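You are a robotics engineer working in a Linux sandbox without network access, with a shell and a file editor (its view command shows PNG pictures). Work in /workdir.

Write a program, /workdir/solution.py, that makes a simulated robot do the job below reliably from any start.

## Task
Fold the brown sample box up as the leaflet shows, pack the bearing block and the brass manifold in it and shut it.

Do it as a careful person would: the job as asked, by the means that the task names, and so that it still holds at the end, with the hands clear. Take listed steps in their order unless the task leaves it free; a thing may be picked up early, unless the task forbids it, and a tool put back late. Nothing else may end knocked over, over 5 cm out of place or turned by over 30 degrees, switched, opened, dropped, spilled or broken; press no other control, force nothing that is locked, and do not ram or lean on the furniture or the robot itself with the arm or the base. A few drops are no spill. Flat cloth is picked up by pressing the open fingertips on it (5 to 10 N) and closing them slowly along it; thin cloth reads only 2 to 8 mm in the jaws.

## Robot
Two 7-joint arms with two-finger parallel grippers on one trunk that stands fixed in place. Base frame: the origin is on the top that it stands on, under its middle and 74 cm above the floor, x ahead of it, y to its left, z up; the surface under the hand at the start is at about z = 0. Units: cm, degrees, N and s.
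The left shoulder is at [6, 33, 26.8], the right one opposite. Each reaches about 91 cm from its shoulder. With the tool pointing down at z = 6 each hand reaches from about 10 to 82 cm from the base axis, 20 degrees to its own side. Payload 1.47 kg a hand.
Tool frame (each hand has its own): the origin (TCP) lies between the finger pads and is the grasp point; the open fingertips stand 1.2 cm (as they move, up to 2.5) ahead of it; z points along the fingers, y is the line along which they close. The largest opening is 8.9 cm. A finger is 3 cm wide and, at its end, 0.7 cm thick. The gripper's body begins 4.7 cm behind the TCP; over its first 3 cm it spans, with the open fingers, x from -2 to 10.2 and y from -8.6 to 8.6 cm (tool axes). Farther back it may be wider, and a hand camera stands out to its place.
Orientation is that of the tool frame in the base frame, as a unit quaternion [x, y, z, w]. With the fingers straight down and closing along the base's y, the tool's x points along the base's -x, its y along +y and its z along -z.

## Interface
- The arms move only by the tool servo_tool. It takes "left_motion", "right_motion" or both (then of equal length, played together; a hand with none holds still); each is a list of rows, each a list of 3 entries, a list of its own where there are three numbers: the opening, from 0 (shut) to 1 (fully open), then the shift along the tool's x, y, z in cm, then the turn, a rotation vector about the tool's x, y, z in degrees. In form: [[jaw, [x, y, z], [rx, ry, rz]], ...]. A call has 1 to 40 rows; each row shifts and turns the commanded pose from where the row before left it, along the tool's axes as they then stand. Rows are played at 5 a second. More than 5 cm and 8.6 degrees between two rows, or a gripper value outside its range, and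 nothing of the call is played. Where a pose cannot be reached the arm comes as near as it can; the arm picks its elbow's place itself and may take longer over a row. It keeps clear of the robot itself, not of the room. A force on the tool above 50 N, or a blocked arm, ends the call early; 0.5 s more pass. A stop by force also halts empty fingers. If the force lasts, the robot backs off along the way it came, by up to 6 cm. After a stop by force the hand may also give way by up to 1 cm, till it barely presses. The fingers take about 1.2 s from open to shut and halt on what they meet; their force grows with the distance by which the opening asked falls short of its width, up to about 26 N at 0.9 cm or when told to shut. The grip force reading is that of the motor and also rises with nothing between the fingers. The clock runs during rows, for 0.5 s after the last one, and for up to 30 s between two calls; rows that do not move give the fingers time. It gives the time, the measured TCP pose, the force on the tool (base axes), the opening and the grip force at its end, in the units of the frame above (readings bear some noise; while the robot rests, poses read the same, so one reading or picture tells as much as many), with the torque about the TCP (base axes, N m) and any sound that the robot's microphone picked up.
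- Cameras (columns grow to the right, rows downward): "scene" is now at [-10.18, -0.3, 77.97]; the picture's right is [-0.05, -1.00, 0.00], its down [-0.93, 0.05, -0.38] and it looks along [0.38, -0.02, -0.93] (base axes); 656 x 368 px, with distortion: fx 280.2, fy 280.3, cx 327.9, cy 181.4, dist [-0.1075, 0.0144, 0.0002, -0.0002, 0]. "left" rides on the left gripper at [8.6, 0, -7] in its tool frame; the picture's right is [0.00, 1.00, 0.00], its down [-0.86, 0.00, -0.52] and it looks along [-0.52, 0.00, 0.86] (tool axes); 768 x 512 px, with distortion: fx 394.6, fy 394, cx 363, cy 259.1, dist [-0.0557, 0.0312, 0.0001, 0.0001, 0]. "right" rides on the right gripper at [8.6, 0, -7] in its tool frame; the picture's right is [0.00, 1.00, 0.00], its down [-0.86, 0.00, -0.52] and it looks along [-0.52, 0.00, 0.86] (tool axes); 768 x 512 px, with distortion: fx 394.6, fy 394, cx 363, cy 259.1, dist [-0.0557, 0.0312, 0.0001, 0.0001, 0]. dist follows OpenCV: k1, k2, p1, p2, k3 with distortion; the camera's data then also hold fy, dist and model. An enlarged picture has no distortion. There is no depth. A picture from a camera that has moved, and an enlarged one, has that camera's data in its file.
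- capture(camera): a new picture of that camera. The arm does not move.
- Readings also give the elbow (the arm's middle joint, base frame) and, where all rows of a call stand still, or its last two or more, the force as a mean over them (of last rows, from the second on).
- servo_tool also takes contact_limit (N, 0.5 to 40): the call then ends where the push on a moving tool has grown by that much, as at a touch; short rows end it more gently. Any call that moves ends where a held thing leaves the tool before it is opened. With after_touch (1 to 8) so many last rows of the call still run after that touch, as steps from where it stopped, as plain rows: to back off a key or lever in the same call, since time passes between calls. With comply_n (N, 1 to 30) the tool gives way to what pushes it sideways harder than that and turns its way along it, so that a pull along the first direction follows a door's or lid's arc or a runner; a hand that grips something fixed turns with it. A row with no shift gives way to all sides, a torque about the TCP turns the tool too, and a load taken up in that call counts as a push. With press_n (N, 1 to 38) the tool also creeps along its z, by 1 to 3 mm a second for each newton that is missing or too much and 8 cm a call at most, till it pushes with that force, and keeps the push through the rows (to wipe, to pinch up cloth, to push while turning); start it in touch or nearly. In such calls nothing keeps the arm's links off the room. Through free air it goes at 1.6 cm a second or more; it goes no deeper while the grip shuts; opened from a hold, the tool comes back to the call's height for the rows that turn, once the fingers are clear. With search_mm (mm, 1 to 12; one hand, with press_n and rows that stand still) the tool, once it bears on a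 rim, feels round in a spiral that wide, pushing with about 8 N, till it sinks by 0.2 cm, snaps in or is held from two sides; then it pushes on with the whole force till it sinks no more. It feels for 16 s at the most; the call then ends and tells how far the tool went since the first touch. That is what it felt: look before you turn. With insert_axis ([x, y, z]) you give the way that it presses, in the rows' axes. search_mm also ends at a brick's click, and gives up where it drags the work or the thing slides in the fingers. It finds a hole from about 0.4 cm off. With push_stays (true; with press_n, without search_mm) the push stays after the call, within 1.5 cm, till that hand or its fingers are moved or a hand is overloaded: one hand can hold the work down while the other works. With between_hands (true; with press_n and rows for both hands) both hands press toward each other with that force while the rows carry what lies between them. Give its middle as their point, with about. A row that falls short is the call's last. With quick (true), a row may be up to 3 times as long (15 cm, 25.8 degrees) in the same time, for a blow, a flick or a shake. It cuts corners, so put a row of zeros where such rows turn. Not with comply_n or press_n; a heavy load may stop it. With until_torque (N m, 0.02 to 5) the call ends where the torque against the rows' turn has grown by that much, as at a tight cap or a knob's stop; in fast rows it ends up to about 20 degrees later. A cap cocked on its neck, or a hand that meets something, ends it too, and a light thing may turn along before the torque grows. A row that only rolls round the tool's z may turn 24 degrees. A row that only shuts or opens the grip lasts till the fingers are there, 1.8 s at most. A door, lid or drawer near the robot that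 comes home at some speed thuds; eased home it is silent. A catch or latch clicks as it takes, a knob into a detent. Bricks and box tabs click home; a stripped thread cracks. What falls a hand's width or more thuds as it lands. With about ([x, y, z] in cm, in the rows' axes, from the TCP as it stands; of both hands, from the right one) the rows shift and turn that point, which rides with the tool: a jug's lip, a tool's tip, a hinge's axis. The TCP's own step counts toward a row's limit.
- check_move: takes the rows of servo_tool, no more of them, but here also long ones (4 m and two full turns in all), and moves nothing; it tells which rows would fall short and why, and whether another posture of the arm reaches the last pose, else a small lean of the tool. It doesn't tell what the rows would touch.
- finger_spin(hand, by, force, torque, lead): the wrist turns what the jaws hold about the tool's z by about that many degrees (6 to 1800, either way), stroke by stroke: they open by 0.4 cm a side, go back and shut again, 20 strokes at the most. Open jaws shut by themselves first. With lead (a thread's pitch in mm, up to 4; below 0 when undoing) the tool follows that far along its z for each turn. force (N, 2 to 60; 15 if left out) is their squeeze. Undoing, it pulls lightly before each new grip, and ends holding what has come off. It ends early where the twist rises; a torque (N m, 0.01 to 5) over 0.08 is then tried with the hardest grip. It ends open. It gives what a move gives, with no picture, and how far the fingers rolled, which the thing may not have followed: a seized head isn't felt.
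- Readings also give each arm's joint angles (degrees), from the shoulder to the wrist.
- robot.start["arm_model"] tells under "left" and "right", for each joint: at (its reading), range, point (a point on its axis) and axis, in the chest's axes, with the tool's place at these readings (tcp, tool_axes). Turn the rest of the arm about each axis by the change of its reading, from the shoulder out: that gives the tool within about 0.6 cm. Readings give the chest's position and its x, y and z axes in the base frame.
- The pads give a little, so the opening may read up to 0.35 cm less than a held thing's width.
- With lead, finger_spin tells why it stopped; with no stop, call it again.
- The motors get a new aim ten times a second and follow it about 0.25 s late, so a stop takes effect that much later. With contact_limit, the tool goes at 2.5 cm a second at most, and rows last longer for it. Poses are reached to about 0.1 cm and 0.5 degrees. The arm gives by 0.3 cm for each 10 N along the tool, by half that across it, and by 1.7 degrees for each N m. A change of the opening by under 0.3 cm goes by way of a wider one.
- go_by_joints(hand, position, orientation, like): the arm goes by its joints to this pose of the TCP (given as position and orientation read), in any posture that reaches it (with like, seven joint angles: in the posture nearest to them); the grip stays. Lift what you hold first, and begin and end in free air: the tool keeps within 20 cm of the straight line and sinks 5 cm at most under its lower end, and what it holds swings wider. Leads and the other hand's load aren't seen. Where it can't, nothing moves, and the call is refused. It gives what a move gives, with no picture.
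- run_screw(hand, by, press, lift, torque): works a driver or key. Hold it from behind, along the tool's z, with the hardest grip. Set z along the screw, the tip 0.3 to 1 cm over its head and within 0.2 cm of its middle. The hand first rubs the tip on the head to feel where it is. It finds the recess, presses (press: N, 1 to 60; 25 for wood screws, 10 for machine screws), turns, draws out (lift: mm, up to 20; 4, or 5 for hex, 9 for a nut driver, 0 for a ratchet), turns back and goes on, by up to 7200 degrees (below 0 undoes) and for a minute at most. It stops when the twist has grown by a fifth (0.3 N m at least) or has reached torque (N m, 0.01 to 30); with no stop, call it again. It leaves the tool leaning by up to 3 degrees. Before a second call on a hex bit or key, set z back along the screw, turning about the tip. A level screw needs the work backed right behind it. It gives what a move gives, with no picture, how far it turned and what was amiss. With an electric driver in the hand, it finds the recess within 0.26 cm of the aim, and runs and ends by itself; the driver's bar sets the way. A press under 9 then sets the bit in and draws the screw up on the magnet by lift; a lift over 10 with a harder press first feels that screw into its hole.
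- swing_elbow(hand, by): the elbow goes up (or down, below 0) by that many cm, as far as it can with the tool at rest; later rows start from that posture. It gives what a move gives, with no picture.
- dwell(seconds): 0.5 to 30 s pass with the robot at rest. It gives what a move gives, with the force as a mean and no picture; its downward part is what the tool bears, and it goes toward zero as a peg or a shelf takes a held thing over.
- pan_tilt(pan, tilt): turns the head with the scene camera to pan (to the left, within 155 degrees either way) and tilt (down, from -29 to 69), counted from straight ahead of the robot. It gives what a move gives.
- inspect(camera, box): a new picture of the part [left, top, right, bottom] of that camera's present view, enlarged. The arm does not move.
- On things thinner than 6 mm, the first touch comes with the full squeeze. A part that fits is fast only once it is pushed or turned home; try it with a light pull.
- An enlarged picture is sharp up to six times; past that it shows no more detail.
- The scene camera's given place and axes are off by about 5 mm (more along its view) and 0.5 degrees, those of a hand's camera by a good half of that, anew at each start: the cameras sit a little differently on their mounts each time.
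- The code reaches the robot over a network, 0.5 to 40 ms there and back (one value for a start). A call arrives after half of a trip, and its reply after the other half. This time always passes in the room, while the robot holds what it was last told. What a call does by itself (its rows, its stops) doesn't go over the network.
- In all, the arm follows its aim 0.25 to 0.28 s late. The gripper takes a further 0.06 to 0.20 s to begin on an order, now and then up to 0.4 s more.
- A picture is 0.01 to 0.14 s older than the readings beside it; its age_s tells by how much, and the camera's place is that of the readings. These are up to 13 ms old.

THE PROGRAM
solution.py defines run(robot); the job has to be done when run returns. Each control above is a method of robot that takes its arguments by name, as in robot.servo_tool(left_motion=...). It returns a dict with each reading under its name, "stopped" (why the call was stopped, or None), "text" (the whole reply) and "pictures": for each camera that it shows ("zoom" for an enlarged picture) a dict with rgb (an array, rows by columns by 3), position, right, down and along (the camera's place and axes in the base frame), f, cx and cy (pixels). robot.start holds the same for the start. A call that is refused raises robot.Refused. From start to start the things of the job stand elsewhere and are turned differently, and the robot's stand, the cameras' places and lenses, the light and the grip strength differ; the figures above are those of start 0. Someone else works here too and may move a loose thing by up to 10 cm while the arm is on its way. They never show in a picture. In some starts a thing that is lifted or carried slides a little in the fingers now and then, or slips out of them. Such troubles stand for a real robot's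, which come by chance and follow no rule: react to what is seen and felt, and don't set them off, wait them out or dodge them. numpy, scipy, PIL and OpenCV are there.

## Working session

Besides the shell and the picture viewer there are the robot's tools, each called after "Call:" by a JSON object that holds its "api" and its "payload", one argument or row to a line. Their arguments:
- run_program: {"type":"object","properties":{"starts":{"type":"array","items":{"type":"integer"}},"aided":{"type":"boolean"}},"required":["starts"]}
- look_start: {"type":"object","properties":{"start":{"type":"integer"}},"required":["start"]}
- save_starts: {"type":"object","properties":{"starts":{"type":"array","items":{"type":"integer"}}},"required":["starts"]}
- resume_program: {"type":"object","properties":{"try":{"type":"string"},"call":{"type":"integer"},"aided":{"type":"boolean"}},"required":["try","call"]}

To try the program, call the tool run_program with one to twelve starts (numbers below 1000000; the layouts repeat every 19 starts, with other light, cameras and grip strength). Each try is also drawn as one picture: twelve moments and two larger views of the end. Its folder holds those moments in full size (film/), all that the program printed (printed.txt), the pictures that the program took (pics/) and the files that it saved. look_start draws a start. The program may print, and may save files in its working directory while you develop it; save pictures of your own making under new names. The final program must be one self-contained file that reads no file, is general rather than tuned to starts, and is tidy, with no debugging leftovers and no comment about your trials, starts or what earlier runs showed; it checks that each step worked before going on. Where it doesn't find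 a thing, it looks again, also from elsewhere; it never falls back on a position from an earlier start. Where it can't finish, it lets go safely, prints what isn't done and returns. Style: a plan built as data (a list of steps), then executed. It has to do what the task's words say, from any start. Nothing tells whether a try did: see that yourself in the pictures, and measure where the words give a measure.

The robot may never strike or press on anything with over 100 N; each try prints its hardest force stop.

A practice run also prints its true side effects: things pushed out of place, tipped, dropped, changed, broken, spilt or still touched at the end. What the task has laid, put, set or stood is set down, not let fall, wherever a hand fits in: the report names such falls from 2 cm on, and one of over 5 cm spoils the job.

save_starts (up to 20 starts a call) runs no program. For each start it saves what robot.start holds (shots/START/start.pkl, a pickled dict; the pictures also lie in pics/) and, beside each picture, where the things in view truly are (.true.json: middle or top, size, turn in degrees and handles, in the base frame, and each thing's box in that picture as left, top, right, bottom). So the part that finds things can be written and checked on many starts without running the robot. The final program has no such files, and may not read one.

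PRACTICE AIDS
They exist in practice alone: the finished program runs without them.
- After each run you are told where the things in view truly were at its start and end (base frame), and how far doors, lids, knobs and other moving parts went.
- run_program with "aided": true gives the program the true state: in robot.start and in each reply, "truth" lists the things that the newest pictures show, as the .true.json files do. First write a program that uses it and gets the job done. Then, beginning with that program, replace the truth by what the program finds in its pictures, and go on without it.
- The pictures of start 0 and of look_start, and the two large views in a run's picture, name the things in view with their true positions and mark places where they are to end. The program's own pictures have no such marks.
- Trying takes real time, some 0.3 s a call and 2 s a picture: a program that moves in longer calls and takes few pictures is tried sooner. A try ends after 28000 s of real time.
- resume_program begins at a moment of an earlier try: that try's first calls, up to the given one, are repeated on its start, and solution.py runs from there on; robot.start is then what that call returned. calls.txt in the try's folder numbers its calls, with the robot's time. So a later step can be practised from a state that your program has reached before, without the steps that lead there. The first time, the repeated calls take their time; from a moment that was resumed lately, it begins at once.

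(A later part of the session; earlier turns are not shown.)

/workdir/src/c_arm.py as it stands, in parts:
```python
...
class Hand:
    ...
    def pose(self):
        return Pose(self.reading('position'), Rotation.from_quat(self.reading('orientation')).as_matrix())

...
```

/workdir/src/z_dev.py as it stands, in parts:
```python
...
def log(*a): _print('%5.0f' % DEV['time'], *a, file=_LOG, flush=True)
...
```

```bash
cd /workdir; cat > dev/lg.sh <<'E'
# lg.sh RUN FROMSTEP [TOSTEP] [width]
awk -v a="$2" -v b="${3:-99}" '/== [0-9]+ /{for(i=1;i<=NF;i++) if($i=="==") n=$(i+1)} n+0>=a && n+0<=b' /workdir/runs/$1/log.txt | sed -E 's/; the commanded pose.*//; s/ \(the readings are.*//; s/array//g; s/ +/ /g; s/\[ /[/g; s/ \]/]/g; s/the force on the tool/F/' | cut -c1-${4:-150}
E
sh dev/lg.sh 062_start13 3; echo; sh dev/lg.sh 062_start1 3 | head -40
```

```text
 118 == 3 lay the blank out call 73 real 133
 118 drag [('left', (0, 11, 0), ([0., 0., -1.])), ('right', (0, -12, 0), ([-0.2, -0. , -1.]))] [26.29 -2.46 0.46]
 126 elbow l tip [33.31 41.58 15.63] err [0.01 -0.01 -0.07] F [-1 0 0] w 5.69 [-75 -23 50 138 19 79 175]
 128 by joints left [-97. -38. 51. 108. 23. 116. 162.] [74. -43. -3. 129. -2. 93. 76.]
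 133 <16> box (15.7 -2.4 7.3) err 0.08 0.06 0.3 sh 0.85
 137 pressed l tip [14.27 8.47 0.26] err [-0.02 -0. 0.31] F [-1 4 9] w 0.0 [70 -13 2 172 1 21 74]
 137 pressed r tip [17.13 -14.38 0.54] err [-0.07 -0.03 0.45] F [-6 -5 19] w 0.0 [3 -25 59 168 45 44 16]
 138 >> stopped in row 4 (right hand): F changed by as much as was asked
 138 dragged l tip [15.17 8.41 0.27] err [0. 0. 0.] F [-1 0 5] w 0.0 [69 -12 1 171 1 21 72]
 138 dragged r tip [17.84 -14.3 0.58] err [0. 0. 0.] F [-2 0 4] w 0.0 [0 -23 59 167 43 44 16]
 140 <19> box (16.5 -2.4 7.3) err 0.02 0.05 0.3 sh 0.00
 140 drag [('left', (0, 11, 0), ([0., 0., -1.])), ('right', (0, -12, 0), ([-0.2, -0. , -1.]))] [26.65 -2.5 0.24]
 143 pressed l tip [15.15 8.54 0.25] err [0.04 0.07 0.3] F [-3 7 20] w 0.0 [66 -12 4 171 2 22 72]
 143 pressed r tip [18.21 -14.37 0.52] err [0.15 -0. 0.43] F [-3 -8 19] w 0.0 [0 -23 58 167 43 43 15]
 144 >> stopped in row 5 (left hand): F changed by as much as was asked
 144 dragged l tip [16.4 8.4 0.3] err [0. 0. 0.] F [-1 1 2] w 0.0 [65 -11 2 170 1 22 69]
 144 dragged r tip [19.21 -14.35 0.58] err [0. 0. 0.] F [1 -1 5] w 0.0 [-2 -21 58 166 41 42 15]
 146 <22> box (17.8 -2.4 6.8) err 0.04 0.12 -0.2 sh 0.00
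 146 drag [('left', (0, 11, 0), ([0., 0., -1.])), ('right', (0, -12, 0), ([0., 0., -1.]))] [27. -2.5 -0.]
 150 pressed l tip [16.54 8.53 0.27] err [0.03 0. 0.32] F [-2 4 10] w 0.0 [64 -11 3 170 2 21 69]
 150 pressed r tip [19.16 -14.33 0.26] err [-0.1 -0.03 0.31] F [-2 -3 10] w 0.0 [28 -22 38 176 33 26 30]
 151 >> stopped in row 3 (left hand): F changed by as much as was asked
 151 dragged l tip [17.02 8.54 0.28] err [0. 0. 0.] F [0 -1 1] w 0.0 [63 -11 3 170 2 21 68]
 151 dragged r tip [19.55 -14.29 0.29] err [0. 0. 0.] F [1 1 0] w 0.0 [27 -22 38 175 32 26 30]
 153 <25> box (18.4 -2.3 6.9) err -0.00 0.05 -0.1 sh 0.00
 153 drag [('left', (0, 11, 0), ([0., 0., -1.])), ('right', (0, -12, 0), ([0., 0., -1.]))] [27. -2.5 0.]
 156 pressed l tip [16.97 8.6 0.25] err [-0.1 0.03 0.3] F [-1 4 10] w 0.0 [61 -11 5 170 3 21 68]
 156 pressed r tip [19.79 -14.29 0.25] err [-0.04 -0.02 0.3] F [-3 -3 10] w 0.0 [26 -21 38 175 31 25 30]
 159 >> stopped in row 10 (left hand): F changed by as much as was asked
 159 dragged l tip [20.66 8.55 0.29] err [0. 0. 0.] F [0 1 2] w 0.0 [58 -8 2 166 1 22 59]
 159 dragged r tip [22.46 -14.39 0.29] err [0. 0. 0.] F [0 -1 2] w 0.0 [19 -17 37 172 26 24 30]
 160 <28> box (21.5 -2.4 5.4) err 0.06 0.12 0.4 sh 0.11
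 160 drag [('left', (0, 11, 0), ([0., 0., -1.])), ('right', (0, -12, 0), ([0., 0., -1.]))] [27. -2.5 0.]
 164 pressed l tip [20.49 8.52 0.26] err [0.06 -0.05 0.31] F [-2 3 10] w 0.0 [56 -8 4 167 1 21 61]
 164 pressed r tip [22.56 -14.23 0.25] err [-0.02 0.09 0.3] F [-2 -4 10] w 0.0 [20 -17 36 172 26 23 29]
 167 >> stopped in row 14 (left hand): F changed by as much as was asked
 167 dragged l tip [26.11 8.56 0.3] err [0. 0. 0.] F [0 1 2] w 0.0 [51 -2 -1 160 0 22 48]
 167 dragged r tip [26.3 -14.34 0.3] err [0. 0. 0.] F [0 0 2] w 0.0 [11 -11 36 168 18 22 32]
 169 <31> box (25.9 -2.6 2.7) err 0.02 0.12 0.7 sh 0.84
 169 drag [('left', (0, 21, 0), ([0., 0., -1.])), ('right', (0, -4, 0), ([0., 0., -1.]))] [27. -2.5 -0.]
 175 <34> box (25.9 -2.3 2.7) err 0.01 0.37 0.7 sh 0.81
 178 pressed l tip [24.93 18.67 0.25] err [0.01 0.02 0.3] F [-3 3 8] w 0.0 [41 -17 -5 176 -4 22 42]
 178 pressed r tip [26.09 -6.3 0.28] err [-0. 0.02 0.33] F [-4 -1 9] w 0.0 [7 1 46 157 -2 23 53]
 180 >> stopped in row 6 (right hand): F changed by as much as was asked
 180 dragged l tip [26.56 18.54 0.29] err [0. 0. 0.] F [-1 0 2] w 0.0 [41 -14 -7 173 -5 22 37]
 180 dragged r tip [26.86 -6.43 0.28] err [0. 0. 0.] F [0 -1 1] w 0.0 [7 2 44 156 -3 23 55]
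 181 <37> box (26.9 -2.5 0.9) err 0.02 0.32 -0.1 sh 0.83
 197 <43> box (26.8 -2.7 0.9) err -0.13 0.06 -0.1 sh 0.82
 197 TROUBLE the blank does not look as it should
 197 l tip [-0.11 24.29 21.94] err [-0.01 0.04 -0.06] F [-1 0 0] w 0.0 [12 -52 13 154 11 78 109]
 197 r tip [0.02 -15.72 21.91] err [-0.03 0.04 -0.09] F [0 0 0] w 0.0 [-12 -56 34 150 28 82 94]
 199 by joints left [11. -48. 10. 131. 8. 96. 109.] [15. -49. 3. 132. 2. 97. -72.]
 216 <49> box (26.9 -2.8 0.7) err 0.02 0.05 -0.3 sh 0.82
 216 TROUBLE the blank does not look as it should
 216 l tip [-0.01 24.01 21.95] err [-0.03 -0.02 -0.05] F [0 0 0] w 0.0 [-28 -69 38 151 35 92 80]
 216 r tip [-0.01 -15.98 21.99] err [-0.03 -0.03 -0.01] F [0 0 0] w 0.0 [-9 -55 32 150 26 81 96]
 216 PRINT Not done: lay the blank out; fold up the near side wall; fold up the far side wall; fold in the far 
 216 END call 163 real 317

 67 == 3 lay the blank out call 38 real 75
 67 drag [('right', (7, 5, 0), ([-0.2, -0.1, -1.]))] [8.05 -12.32 -8.63]
 78 <11> box (-0.1 -16.8 -8.4) err 0.16 -0.38 0.6 sh 0.91
 82 pressed r tip [7.54 -12.72 0.49] err [0.03 0.14 0.4] F [-4 -4 16] w 0.0 [48 -25 38 175 44 39 48]
 84 >> stopped in row 3 (right hand): F changed by as much as was asked
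 84 dragged r tip [7.94 -12.38 0.58] err [0. 0. 0.] F [-1 1 2] w 0.0 [46 -24 37 174 43 39 47]
 85 <13> box (0.4 -16.4 -8.2) err 0.18 -0.44 -0.2 sh 0.26
 85 drag [('right', (7, 5, 0), ([-0.2, -0.1, -1.]))] [8.31 -12.17 -8.23]
 89 pressed r tip [8.02 -12.43 0.5] err [-0.01 0.08 0.41] F [0 -7 17] w 0.0 [46 -24 38 174 43 39 48]
 90 >> stopped in row 7 (right hand): F changed by as much as was asked
 90 dragged r tip [10.26 -11.27 0.55] err [0. 0. 0.] F [0 -1 1] w 0.0 [40 -19 37 171 38 37 46]
 92 <15> box (2.8 -15.3 -7.7) err 0.15 -0.38 0.3 sh 0.25
 92 drag [('left', (6.5, 22, 0), ([0., 0., -1.]))] [16.01 -8.1 -7.71]
 103 <17> box (2.8 -14.7 -8.3) err 0.08 0.15 -0.3 sh 0.95
 107 pressed l tip [12.49 6.05 0.27] err [0.1 -0.04 0.32] F [0 3 8] w 0.03 [20 -18 66 166 38 26 46]
 110 >> stopped in row 14 (left hand): F changed by as much as was asked
 110 dragged l tip [17.86 8.6 0.3] err [0. 0. 0.] F [-1 1 1] w 0.03 [15 -16 59 168 35 25 35]
 112 <19> box (6.6 -13.0 -10.0) err 0.15 0.12 -1.0 sh 0.00
 112 drag [('left', (0, 25, 0), ([-0.2, 0. , -1.])), ('right', (7, 5, 0), ([0., 0., -1.]))] [18.92 -6.4 -3.71]
 116 elbow l tip [17.81 8.61 16.06] err [-0.04 0.01 0.01] F [0 0 0] w 0.03 [45 -41 18 158 14 62 48]
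 122 <22> box (6.6 -13.5 -9.5) err 0.20 -0.37 -0.5 sh 0.92
 126 pressed l tip [10.76 11.13 0.51] err [0.02 -0.05 0.42] F [-1 4 16] w 0.03 [52 -17 23 171 30 34 43]
 126 pressed r tip [14.29 -9.67 0.25] err [-0.04 0.02 0.3] F [-2 -3 11] w 0.0 [39 -18 41 172 30 24 55]
 127 >> stopped in row 3 (right hand): F passed its limit at 50 N
 127 dragged l tip [11.16 11.23 0.58] err [0. 0. 0.] F [0 0 1] w 0.03 [51 -17 22 171 30 34 42]
 127 dragged r tip [14.84 -9.42 0.3] err [0. 0. 0.] F [0 0 0] w 0.0 [37 -17 41 172 28 24 55]
 128 <25> box (7.1 -13.3 -9.7) err 0.17 -0.33 0.3 sh 0.00
 128 drag [('left', (0, 25, 0), ([-0.2, 0. , -1.])), ('right', (7, 5, 0), ([0., 0., -1.]))] [19.25 -6.46 -3.54]
 132 pressed l tip [11.21 11.28 0.54] err [-0.05 -0.04 0.44] F [-2 3 15] w 0.03 [49 -16 24 170 29 35 42]
 132 pressed r tip [14.83 -9.64 0.25] err [0.01 -0.05 0.3] F [-1 -5 11] w 0.0 [37 -18 42 172 29 24 55]
 133 >> stopped in row 3 (right hand): F changed by as much as was asked
 133 dragged l tip [11.7 11.43 0.57] err [0. 0. 0.] F [0 0 2] w 0.03 [48 -16 23 170 29 35 40]
 133 dragged r tip [15.29 -9.32 0.29] err [0. 0. 0.] F [0 -1 3] w 0.0 [35 -16 42 171 28 24 55]
 135 <28> box (7.5 -13.1 -10.0) err 0.14 -0.38 -0.0 sh 0.00
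 135 drag [('left', (0, 25, 0), ([-0.2, 0. , -1.])), ('right', (0, 0, 0), ([-0.2, -0.1, -1.]))] [19.73 -6.19 -3.51]
 138 <31> box (7.3 -12.5 -9.9) err -0.08 0.19 0.1 sh 1.00
 142 pressed l tip [11.67 12.12 0.55] err [0.03 0. 0.46] F [-3 5 14] w 0.03 [47 -18 24 172 30 36 39]
 142 pressed r tip [7.32 -12.55 0.52] err [-0. -0.03 0.43] F [-6 -7 19] w 0.0 [48 -25 38 175 44 39 49]
 142 >> stopped in row 3 (right hand): F changed by as much as was asked
 142 dragged l tip [11.82 12.19 0.57] err [0. 0. 0.] F [0 0 2] w 0.03 [47 -18 24 172 30 36 38]
```

```bash
cd /workdir; ls; wc -l src/*.py; cat dev/lg.sh; ls runs 2>/dev/null | tail -8; ls -d */ | head -30
```

```text
dev
pics
runs
shots
solution.py
src
start0
v
  177 src/a_geom.py
  278 src/b_vision.py
  226 src/c_arm.py
  139 src/d_table.py
  243 src/e_moves.py
  400 src/f_fold.py
  182 src/g_job.py
   13 src/x1.py
   65 src/z_dev.py
 1723 total
# lg.sh RUN FROMSTEP [TOSTEP] [width]
awk -v a="$2" -v b="${3:-99}" '/== [0-9]+ /{for(i=1;i<=NF;i++) if($i=="==") n=$(i+1)} n+0>=a && n+0<=b' /workdir/runs/$1/log.txt | sed -E 's/; the commanded pose.*//; s/ \(the readings are.*//; s/array//g; s/ +/ /g; s/\[ /[/g; s/ \]/]/g; s/the force on the tool/F/' | cut -c1-${4:-150}
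058_start1
059_start1
060_start13
061_start13
062_start0
062_start1
062_start13
062_start6
dev/
pics/
runs/
shots/
src/
start0/
v/
```

```bash
cd /workdir; cat src/a_geom.py src/c_arm.py
```

```text
"""Folds the sample box as its leaflet shows, packs the bearing block and the manifold, and shuts it.

Units are cm, degrees and N. The box frame has its origin on the table under the middle of the box's
bottom, y toward the lid and x toward the side wall that is far from the robot while the box is folded.
The job is the list PLAN at the end of this file.
"""
import re
from collections import namedtuple
from itertools import product

import cv2
import numpy as np
from scipy.optimize import least_squares
from scipy.spatial import ConvexHull
from scipy.spatial.transform import Rotation


class Trouble(Exception):
    """A step did not go as meant."""


# ---------------------------------------------------------------- geometry

X, Y, Z = np.eye(3)
OPEN = 8.89                      # widest opening of the jaws
TIP = np.array([0, 0, 2.45])     # end of the shut fingers, in the tool frame
WRIST = 24.7                     # from the TCP back to the wrist's joint
FINGER_END = 0.65                # thickness of a finger at its end
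CAMERA = np.array([8.6, 0, -7])  # a hand's camera, in the tool frame
CAMERA_PITCH = 31.1              # angle between that camera and the fingers

Pose = namedtuple('Pose', 'p R opening', defaults=[None])


def sind(a):
    return np.sin(np.radians(a))


def cosd(a):
    return np.cos(np.radians(a))


def wrap(a, period=360):
    return (a + period / 2) % period - period / 2


def unit(v):
    return np.asarray(v, float) / np.linalg.norm(v)


def heading(azimuth):
    return np.array([cosd(azimuth), sind(azimuth), 0])


def azimuth(v):
    return np.degrees(np.arctan2(v[1], v[0]))


def turn(axis, angle):
    return Rotation.from_rotvec(unit(axis) * np.radians(angle)).as_matrix()


def tool_axes(z, x):
    z = unit(z)
    x = unit(x - z * (x @ z))
    return np.column_stack([x, np.cross(z, x), z])


def down(camera, lean=0, toward=0):
    """Fingers down, the camera on the side of one azimuth, the wrist leaning toward another."""
    return turn(heading(toward + 90), lean) @ tool_axes(-Z, heading(camera))


def finger_reach(opening):
    """How far the fingertips stand ahead of the TCP."""
    return np.sqrt(5.5 ** 2 - (0.49 * opening - 0.81) ** 2) - 3.0


def pad_end(R, side, opening):
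    """In the tool frame, the end of the pad of the finger that lies toward side."""
    return np.array([0, np.sign(R[:, 1] @ side) * opening / 2, finger_reach(opening)])


def between(a, b, count):
    """Evenly spaced values after a, up to and with b."""
    return np.linspace(a, b, count + 1)[1:]


def raised(pose, height):
    return pose._replace(p=np.r_[pose.p[:2], max(height, pose.p[2])])


def backed(pose, distance):
    return pose._replace(p=pose.p - distance * pose.R[:, 2])


def divide(way, step, swivel):
    """The way after its first pose, as poses that lie no more than a step and a swivel apart."""
    last, poses = way[0], []
    for pose in way[1:]:
        opening = last.opening if pose.opening is None else pose.opening
        spin = Rotation.from_matrix(last.R.T @ pose.R).as_rotvec()
        rows = max(np.linalg.norm(pose.p - last.p) / step, np.degrees(np.linalg.norm(spin)) / swivel)
        for part in between(0, 1, max(1, int(np.ceil(rows - 1e-6)))):
            R = last.R @ Rotation.from_rotvec(spin * part).as_matrix()
            poses.append(Pose(last.p + part * (pose.p - last.p), R, opening))
        last = poses[-1]
    return poses


def through(keys, count):
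    """Rows of values that run evenly through the key rows, count of them from each to the next."""
    return [row for a, b in zip(keys, keys[1:]) for row in between(a, b, count)]


class Place(namedtuple('Place', 'x y yaw')):
    """A frame that lies on the table."""

    @property
    def origin(self):
        return np.array([self.x, self.y, 0.0])

    @property
    def axes(self):
        c, s = cosd(self.yaw), sind(self.yaw)
        return np.array([[c, -s, 0], [s, c, 0], [0, 0, 1]])

    def world(self, points):
        return np.asarray(points, float) @ self.axes.T + self.origin

    def local(self, points):
        return (np.asarray(points, float) - self.origin) @ self.axes

    def tool(self, point, R, tool_point=TIP, opening=None):
        """The pose that brings a point of the tool, turned as R, to a point of this frame."""
        R = self.axes @ R
        return Pose(self.world(point) - R @ tool_point, R, opening)

    def toward(self, other, part):
        return Place(self.x + part * (other.x - self.x), self.y + part * (other.y - self.y),
                     self.yaw + part * wrap(other.yaw - self.yaw))

    def moved(self, x, y, yaw=0):
        return Place(*self.world((x, y, 0))[:2], self.yaw + yaw)

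    def near(self, other, distance, angle):
        return self.distance(other) < distance and abs(wrap(self.yaw - other.yaw)) < angle

    def distance(self, other):
        return np.hypot(self.x - other.x, self.y - other.y)


BASE = Place(0, 0, 0)


def rectangle(x0, x1, y0, y1):
    return [(x0, y0), (x1, y0), (x1, y1), (x0, y1)]


def at_height(points, z):
    return np.array([(x, y, z) for x, y in points], float)


def footprint(corners, grid, margin=0.0):
    """Which points of the grid lie under these convex parts, or within a margin of them."""
    covered = np.zeros(grid.shape[:-1], bool)
    for part in corners:
        sides = ConvexHull(part[:, :2], qhull_options='QJ').equations
        covered |= (grid[..., :2] @ sides[:, :2].T + sides[:, 2]).max(axis=-1) < margin
    return covered


def grid_of(x0, x1, y0, y1, pitch):
    x, y = np.meshgrid(np.arange(x0, x1, pitch), np.arange(y0, y1, pitch), indexing='ij')
    return np.dstack([x, y, 0 * x])


# ---------------------------------------------------------------- arms

class Linkage:
    """The joints of one arm, to tell beforehand where it reaches and what it would touch."""

    def __init__(self, model, chest):
        self.zero = np.array(model['at'])
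        self.low, self.high = np.array(model['range']).T + [[3], [-3]]
        self.points = np.array(model['point']) + chest
        self.axes = np.array([unit(axis) for axis in model['axis']])
        self.tcp = np.array(model['tcp']) + chest
        self.tool = Rotation.from_matrix(np.array(model['tool_axes']).T).as_matrix()
        self.shoulder, self.foot = self.points[1], self.points[0] * [1, 1, 0]

    def forward(self, joints):
        """The tool's pose, and a point and the direction of each joint's axis."""
        turns = Rotation.from_rotvec(self.axes * np.radians(joints - self.zero)[:, None]).as_matrix()
        R, shift, points, axes = np.eye(3), np.zeros(3), np.empty((7, 3)), np.empty((7, 3))
        for i in range(7):
            points[i], axes[i] = R @ self.points[i] + shift, R @ self.axes[i]
            R = R @ turns[i]
            shift = points[i] - R @ self.points[i]
        return Pose(R @ self.tcp + shift, R @ self.tool), points, axes

    def solve(self, pose, joints):
        """Joint angles near the given ones that reach the pose, or None."""
        for count in range(30):
            now, points, axes = self.forward(joints)
            miss = np.r_[pose.p - now.p, 20 * Rotation.from_matrix(pose.R @ now.R.T).as_rotvec()]
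            if np.linalg.norm(miss) < 0.05:
                return joints
            jacobian = np.vstack([np.cross(axes, now.p - points).T, 20 * axes.T])
            elbow_up = np.eye(7)[2] * np.radians(np.clip(-joints[2], -10, 10)) * (count < 3)
            step = np.degrees(elbow_up + jacobian.T @ np.linalg.solve(jacobian @ jacobian.T + 2 * np.eye(6), miss - jacobian @ elbow_up))
            joints = np.clip(joints + step * min(1, 25 / np.abs(step).max()), self.low, self.high)
        return None

    def posture(self, pose):
        """Joint angles that reach the pose with the elbow up, or None."""
        bearing = azimuth(pose.p - WRIST * pose.R[:, 2] - self.foot)
        seed = np.array([self.axes[0][2] * bearing, -10, 0, 120, 0, 70, 0])
        found = [self.solve(pose, seed + np.r_[np.zeros(6), roll]) for roll in (-120, 0, 120)]
        found = [joints for joints in found if joints is not None and abs(joints[2]) < 35]
        return min(found, key=lambda joints: np.abs(joints - seed)[:6].sum(), default=None)

    def follow(self, poses, joints):
        """The joint angles all along the poses, starting from these, or None where one is out of reach."""
        along = []
        for pose in poses:
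            joints = None if joints is None else self.solve(pose, joints)
            if joints is None or abs(joints[2]) > 60 or np.linalg.norm(pose.p - WRIST * pose.R[:, 2] - self.shoulder) < 21:
                return None
            along.append(joints)
        return along

    def balls(self, joints, opening):
        """Balls (x, y, z, radius) that cover the hand and the forearm."""
        pose, points, _ = self.forward(joints)
        hand = [(-3.3, 0, -10, 2.6), (5, 0, -9, 2.5), (9, 0, -8.2, 2.8)]
        hand += [(0, 0, z, 4.7) for z in (-16, -21, -25)]
        for side in (-1, 1):
            hand += [(x, side * (opening / 2 + 0.5), z, 0.8) for x in (-0.8, 0.8) for z in (1.3, -0.5)]
            hand += [(0, side * (3.4 + 0.4 * opening), -5.4, 1.7), (0, side * 2.2, -7.5, 3), (0, side * 2.2, -11.5, 3.2)]
        hand = np.array(hand)
        hand[:, :3] = hand[:, :3] @ pose.R.T + pose.p
        forearm = np.linspace(points[5], points[3], 6)[:4]
        return np.vstack([hand, np.c_[forearm, np.full(4, 5.0)]])


class Rig:
    """The robot and its newest readings."""

    def __init__(self, robot):
        self.robot = robot
        self.readings = robot.start
        self.heard = ''
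        self.left, self.right = self.hands = Hand(self, 'left'), Hand(self, 'right')

    def call(self, control, **arguments):
        try:
            self.readings = getattr(self.robot, control)(**arguments)
        except self.robot.Refused as refusal:
            raise Trouble(f'{control} was refused: {refusal}')
        self.heard += self.readings.get('heard') or ''
        note(self.readings)  #D
        if self.readings['stopped']:
            for hand in self.hands:
                hand.take_aim_from_readings()
        return self.readings['stopped']

    def play(self, ways, step=4.5, swivel=8.0, rest=0, carrying=False, at_best=False, **options):
        """Moves the hands together along their ways. Returns whether a touch or their reach ended that early."""
        ways = {hand: divide([hand.aim, *way], step, swivel) for hand, way in ways.items()}
        count = max(len(way) for way in ways.values()) + rest
        for hand, way in ways.items():
            way += (way[-1:] or [hand.aim]) * (count - len(way))
        while any(ways.values()):
            aims = {hand: [hand.aim] for hand in self.hands}
            rows = {f'{hand.name}_motion': [hand.row_to(pose) for pose in way[:40]] for hand, way in ways.items()}
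            stopped = self.call('servo_tool', **rows, **options)
            if 'out of reach' in self.readings['text']:
                for hand in ways:
                    hand.take_aim_from_readings()
                if not at_best:
                    raise Trouble('a pose was out of reach')
                return True
            if stopped and 'left the tool' in stopped:
                if carrying:
                    raise Trouble('what was held slipped from the fingers')
                row = re.search(r'row (\d+)', self.readings['text'])
                aims.update({hand: way[int(row.group(1)) if row else 1:] or way[-1:] for hand, way in ways.items()})
                return self.play(aims, step + 0.1, swivel + 0.1, **options)
            if stopped and 'contact_limit' in options:
                return True
            if stopped:
                raise Trouble(stopped)
            ways = {hand: way[40:] for hand, way in ways.items()}
        return False


class Hand:
    """One arm with its gripper; aim is the pose that it was last told, and astray whether a stop has made that unsure."""

    def __init__(self, rig, name):
        self.rig, self.name = rig, name
        self.side = 1 if name == 'left' else -1
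        self.arm = Linkage(rig.readings['arm_model'][name], np.array(rig.readings['chest position']))
        self.aim = self.pose._replace(opening=min(OPEN, self.width))
        self.loaded, self.astray = False, True

    def reading(self, what):
        return np.array(self.rig.readings[f'{self.name}_{what}'], float)

    @property
    def pose(self):
        return Pose(self.reading('position'), Rotation.from_quat(self.reading('orientation')).as_matrix())

    @property
    def width(self):
        return float(self.reading('gripper_width'))

    @property
    def force(self):
        return self.reading('mean force' if f'{self.name}_mean force' in self.rig.readings else 'contact_force')

    def at(self, tool_point):
        return self.pose.p + self.pose.R @ tool_point

    def kept_off(self, pose):
        """The pose, moved outward where the wrist would be too near the arm's own foot."""
        outward = (pose.p - WRIST * pose.R[:, 2] - self.arm.foot) * (1, 1, 0)
        return pose._replace(p=pose.p + max(0, 26 - np.linalg.norm(outward)) * unit(outward))

    def take_aim_from_readings(self):
        self.aim, self.astray = self.pose._replace(opening=self.aim.opening), True

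    def row_to(self, pose):
        last, self.aim = self.aim, pose
        return [float(np.clip(pose.opening / OPEN, 0, 1)), (last.R.T @ (pose.p - last.p)).tolist(),
                np.degrees(Rotation.from_matrix(last.R.T @ pose.R).as_rotvec()).tolist()]

    def move(self, *way, **options):
        return self.rig.play({self: way}, **options)

    def shift(self, by, **options):
        return self.move(self.aim._replace(p=self.aim.p + by), **options)

    def grip(self, opening):
        self.move(self.aim._replace(opening=opening))
        if opening > self.width + 0.5:
            self.move(rest=4)

    def travel(self, pose, height=37):
        """Goes to a pose in free air by way of a height that clears what stands on the table, and keeps the elbow up."""
        if np.linalg.norm(self.aim.p - pose.p) < 2 and np.trace(self.aim.R.T @ pose.R) > 2.99:
            return
        risen, above = raised(self.aim, height), raised(pose, height)
        if self.astray:
            self.move(risen, at_best=True)
            self.go_by_joints(self.aim, self.reading('joint angles'))
        if abs(self.reading('joint angles')[2]) > 35:
            self.move(risen, at_best=True)
            self.rig.call('swing_elbow', hand=self.name, by=30)
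            show(self, 'elbow')  #D
        if self.arm.follow(divide([self.aim, risen, above, pose], 8, 20), self.reading('joint angles')):
            self.move(risen, above, pose)
            return
        risen, above = raised(risen, 37), raised(above, 37)
        joints = self.arm.posture(above)
        if joints is None:
            raise Trouble(f'the {self.name} arm does not reach {pose.p.round()}')
        self.move(risen, at_best=True)
        log('   by joints', self.name, self.reading('joint angles').round(), joints.round())  #D
        self.go_by_joints(above, joints)
        self.move(pose)

    def go_by_joints(self, pose, joints):
        stopped = self.rig.call('go_by_joints', hand=self.name, position=pose.p.tolist(),
                                orientation=Rotation.from_matrix(pose.R).as_quat().tolist(), like=joints.tolist())
        if stopped:
            raise Trouble(stopped)
        self.aim, self.astray = pose._replace(opening=self.aim.opening), False

    def let_go(self):
        """Sets down what the hand carries, frees what it grips and draws back."""
        if self.loaded and self.width > 1:
            self.shift(-self.aim.p[2] * Z, step=1, contact_limit=5)
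        self.loaded = False
        if self.width > self.aim.opening + 0.15:
            self.grip(min(OPEN, self.width + 2))
        if self.aim.p[2] < 24:
            self.move(backed(self.aim, 6), raised(backed(self.aim, 6), 24), step=3, at_best=True)

    def bear_down(self, newtons):
        """Presses straight down, without pushing sideways, on what the fingertips touch."""
        for _ in range(7):
            miss = newtons * Z - self.force
            if abs(miss[2]) < 2 and np.hypot(*miss[:2]) < 2:
                return
            self.shift(-miss * [0.045, 0.045, 0.027], step=0.3, rest=3)
            if self.force[2] < 2:
                break
        if self.force[2] < 0.7 * newtons:
            raise Trouble(f'the {self.name} hand found nothing to press on')
```

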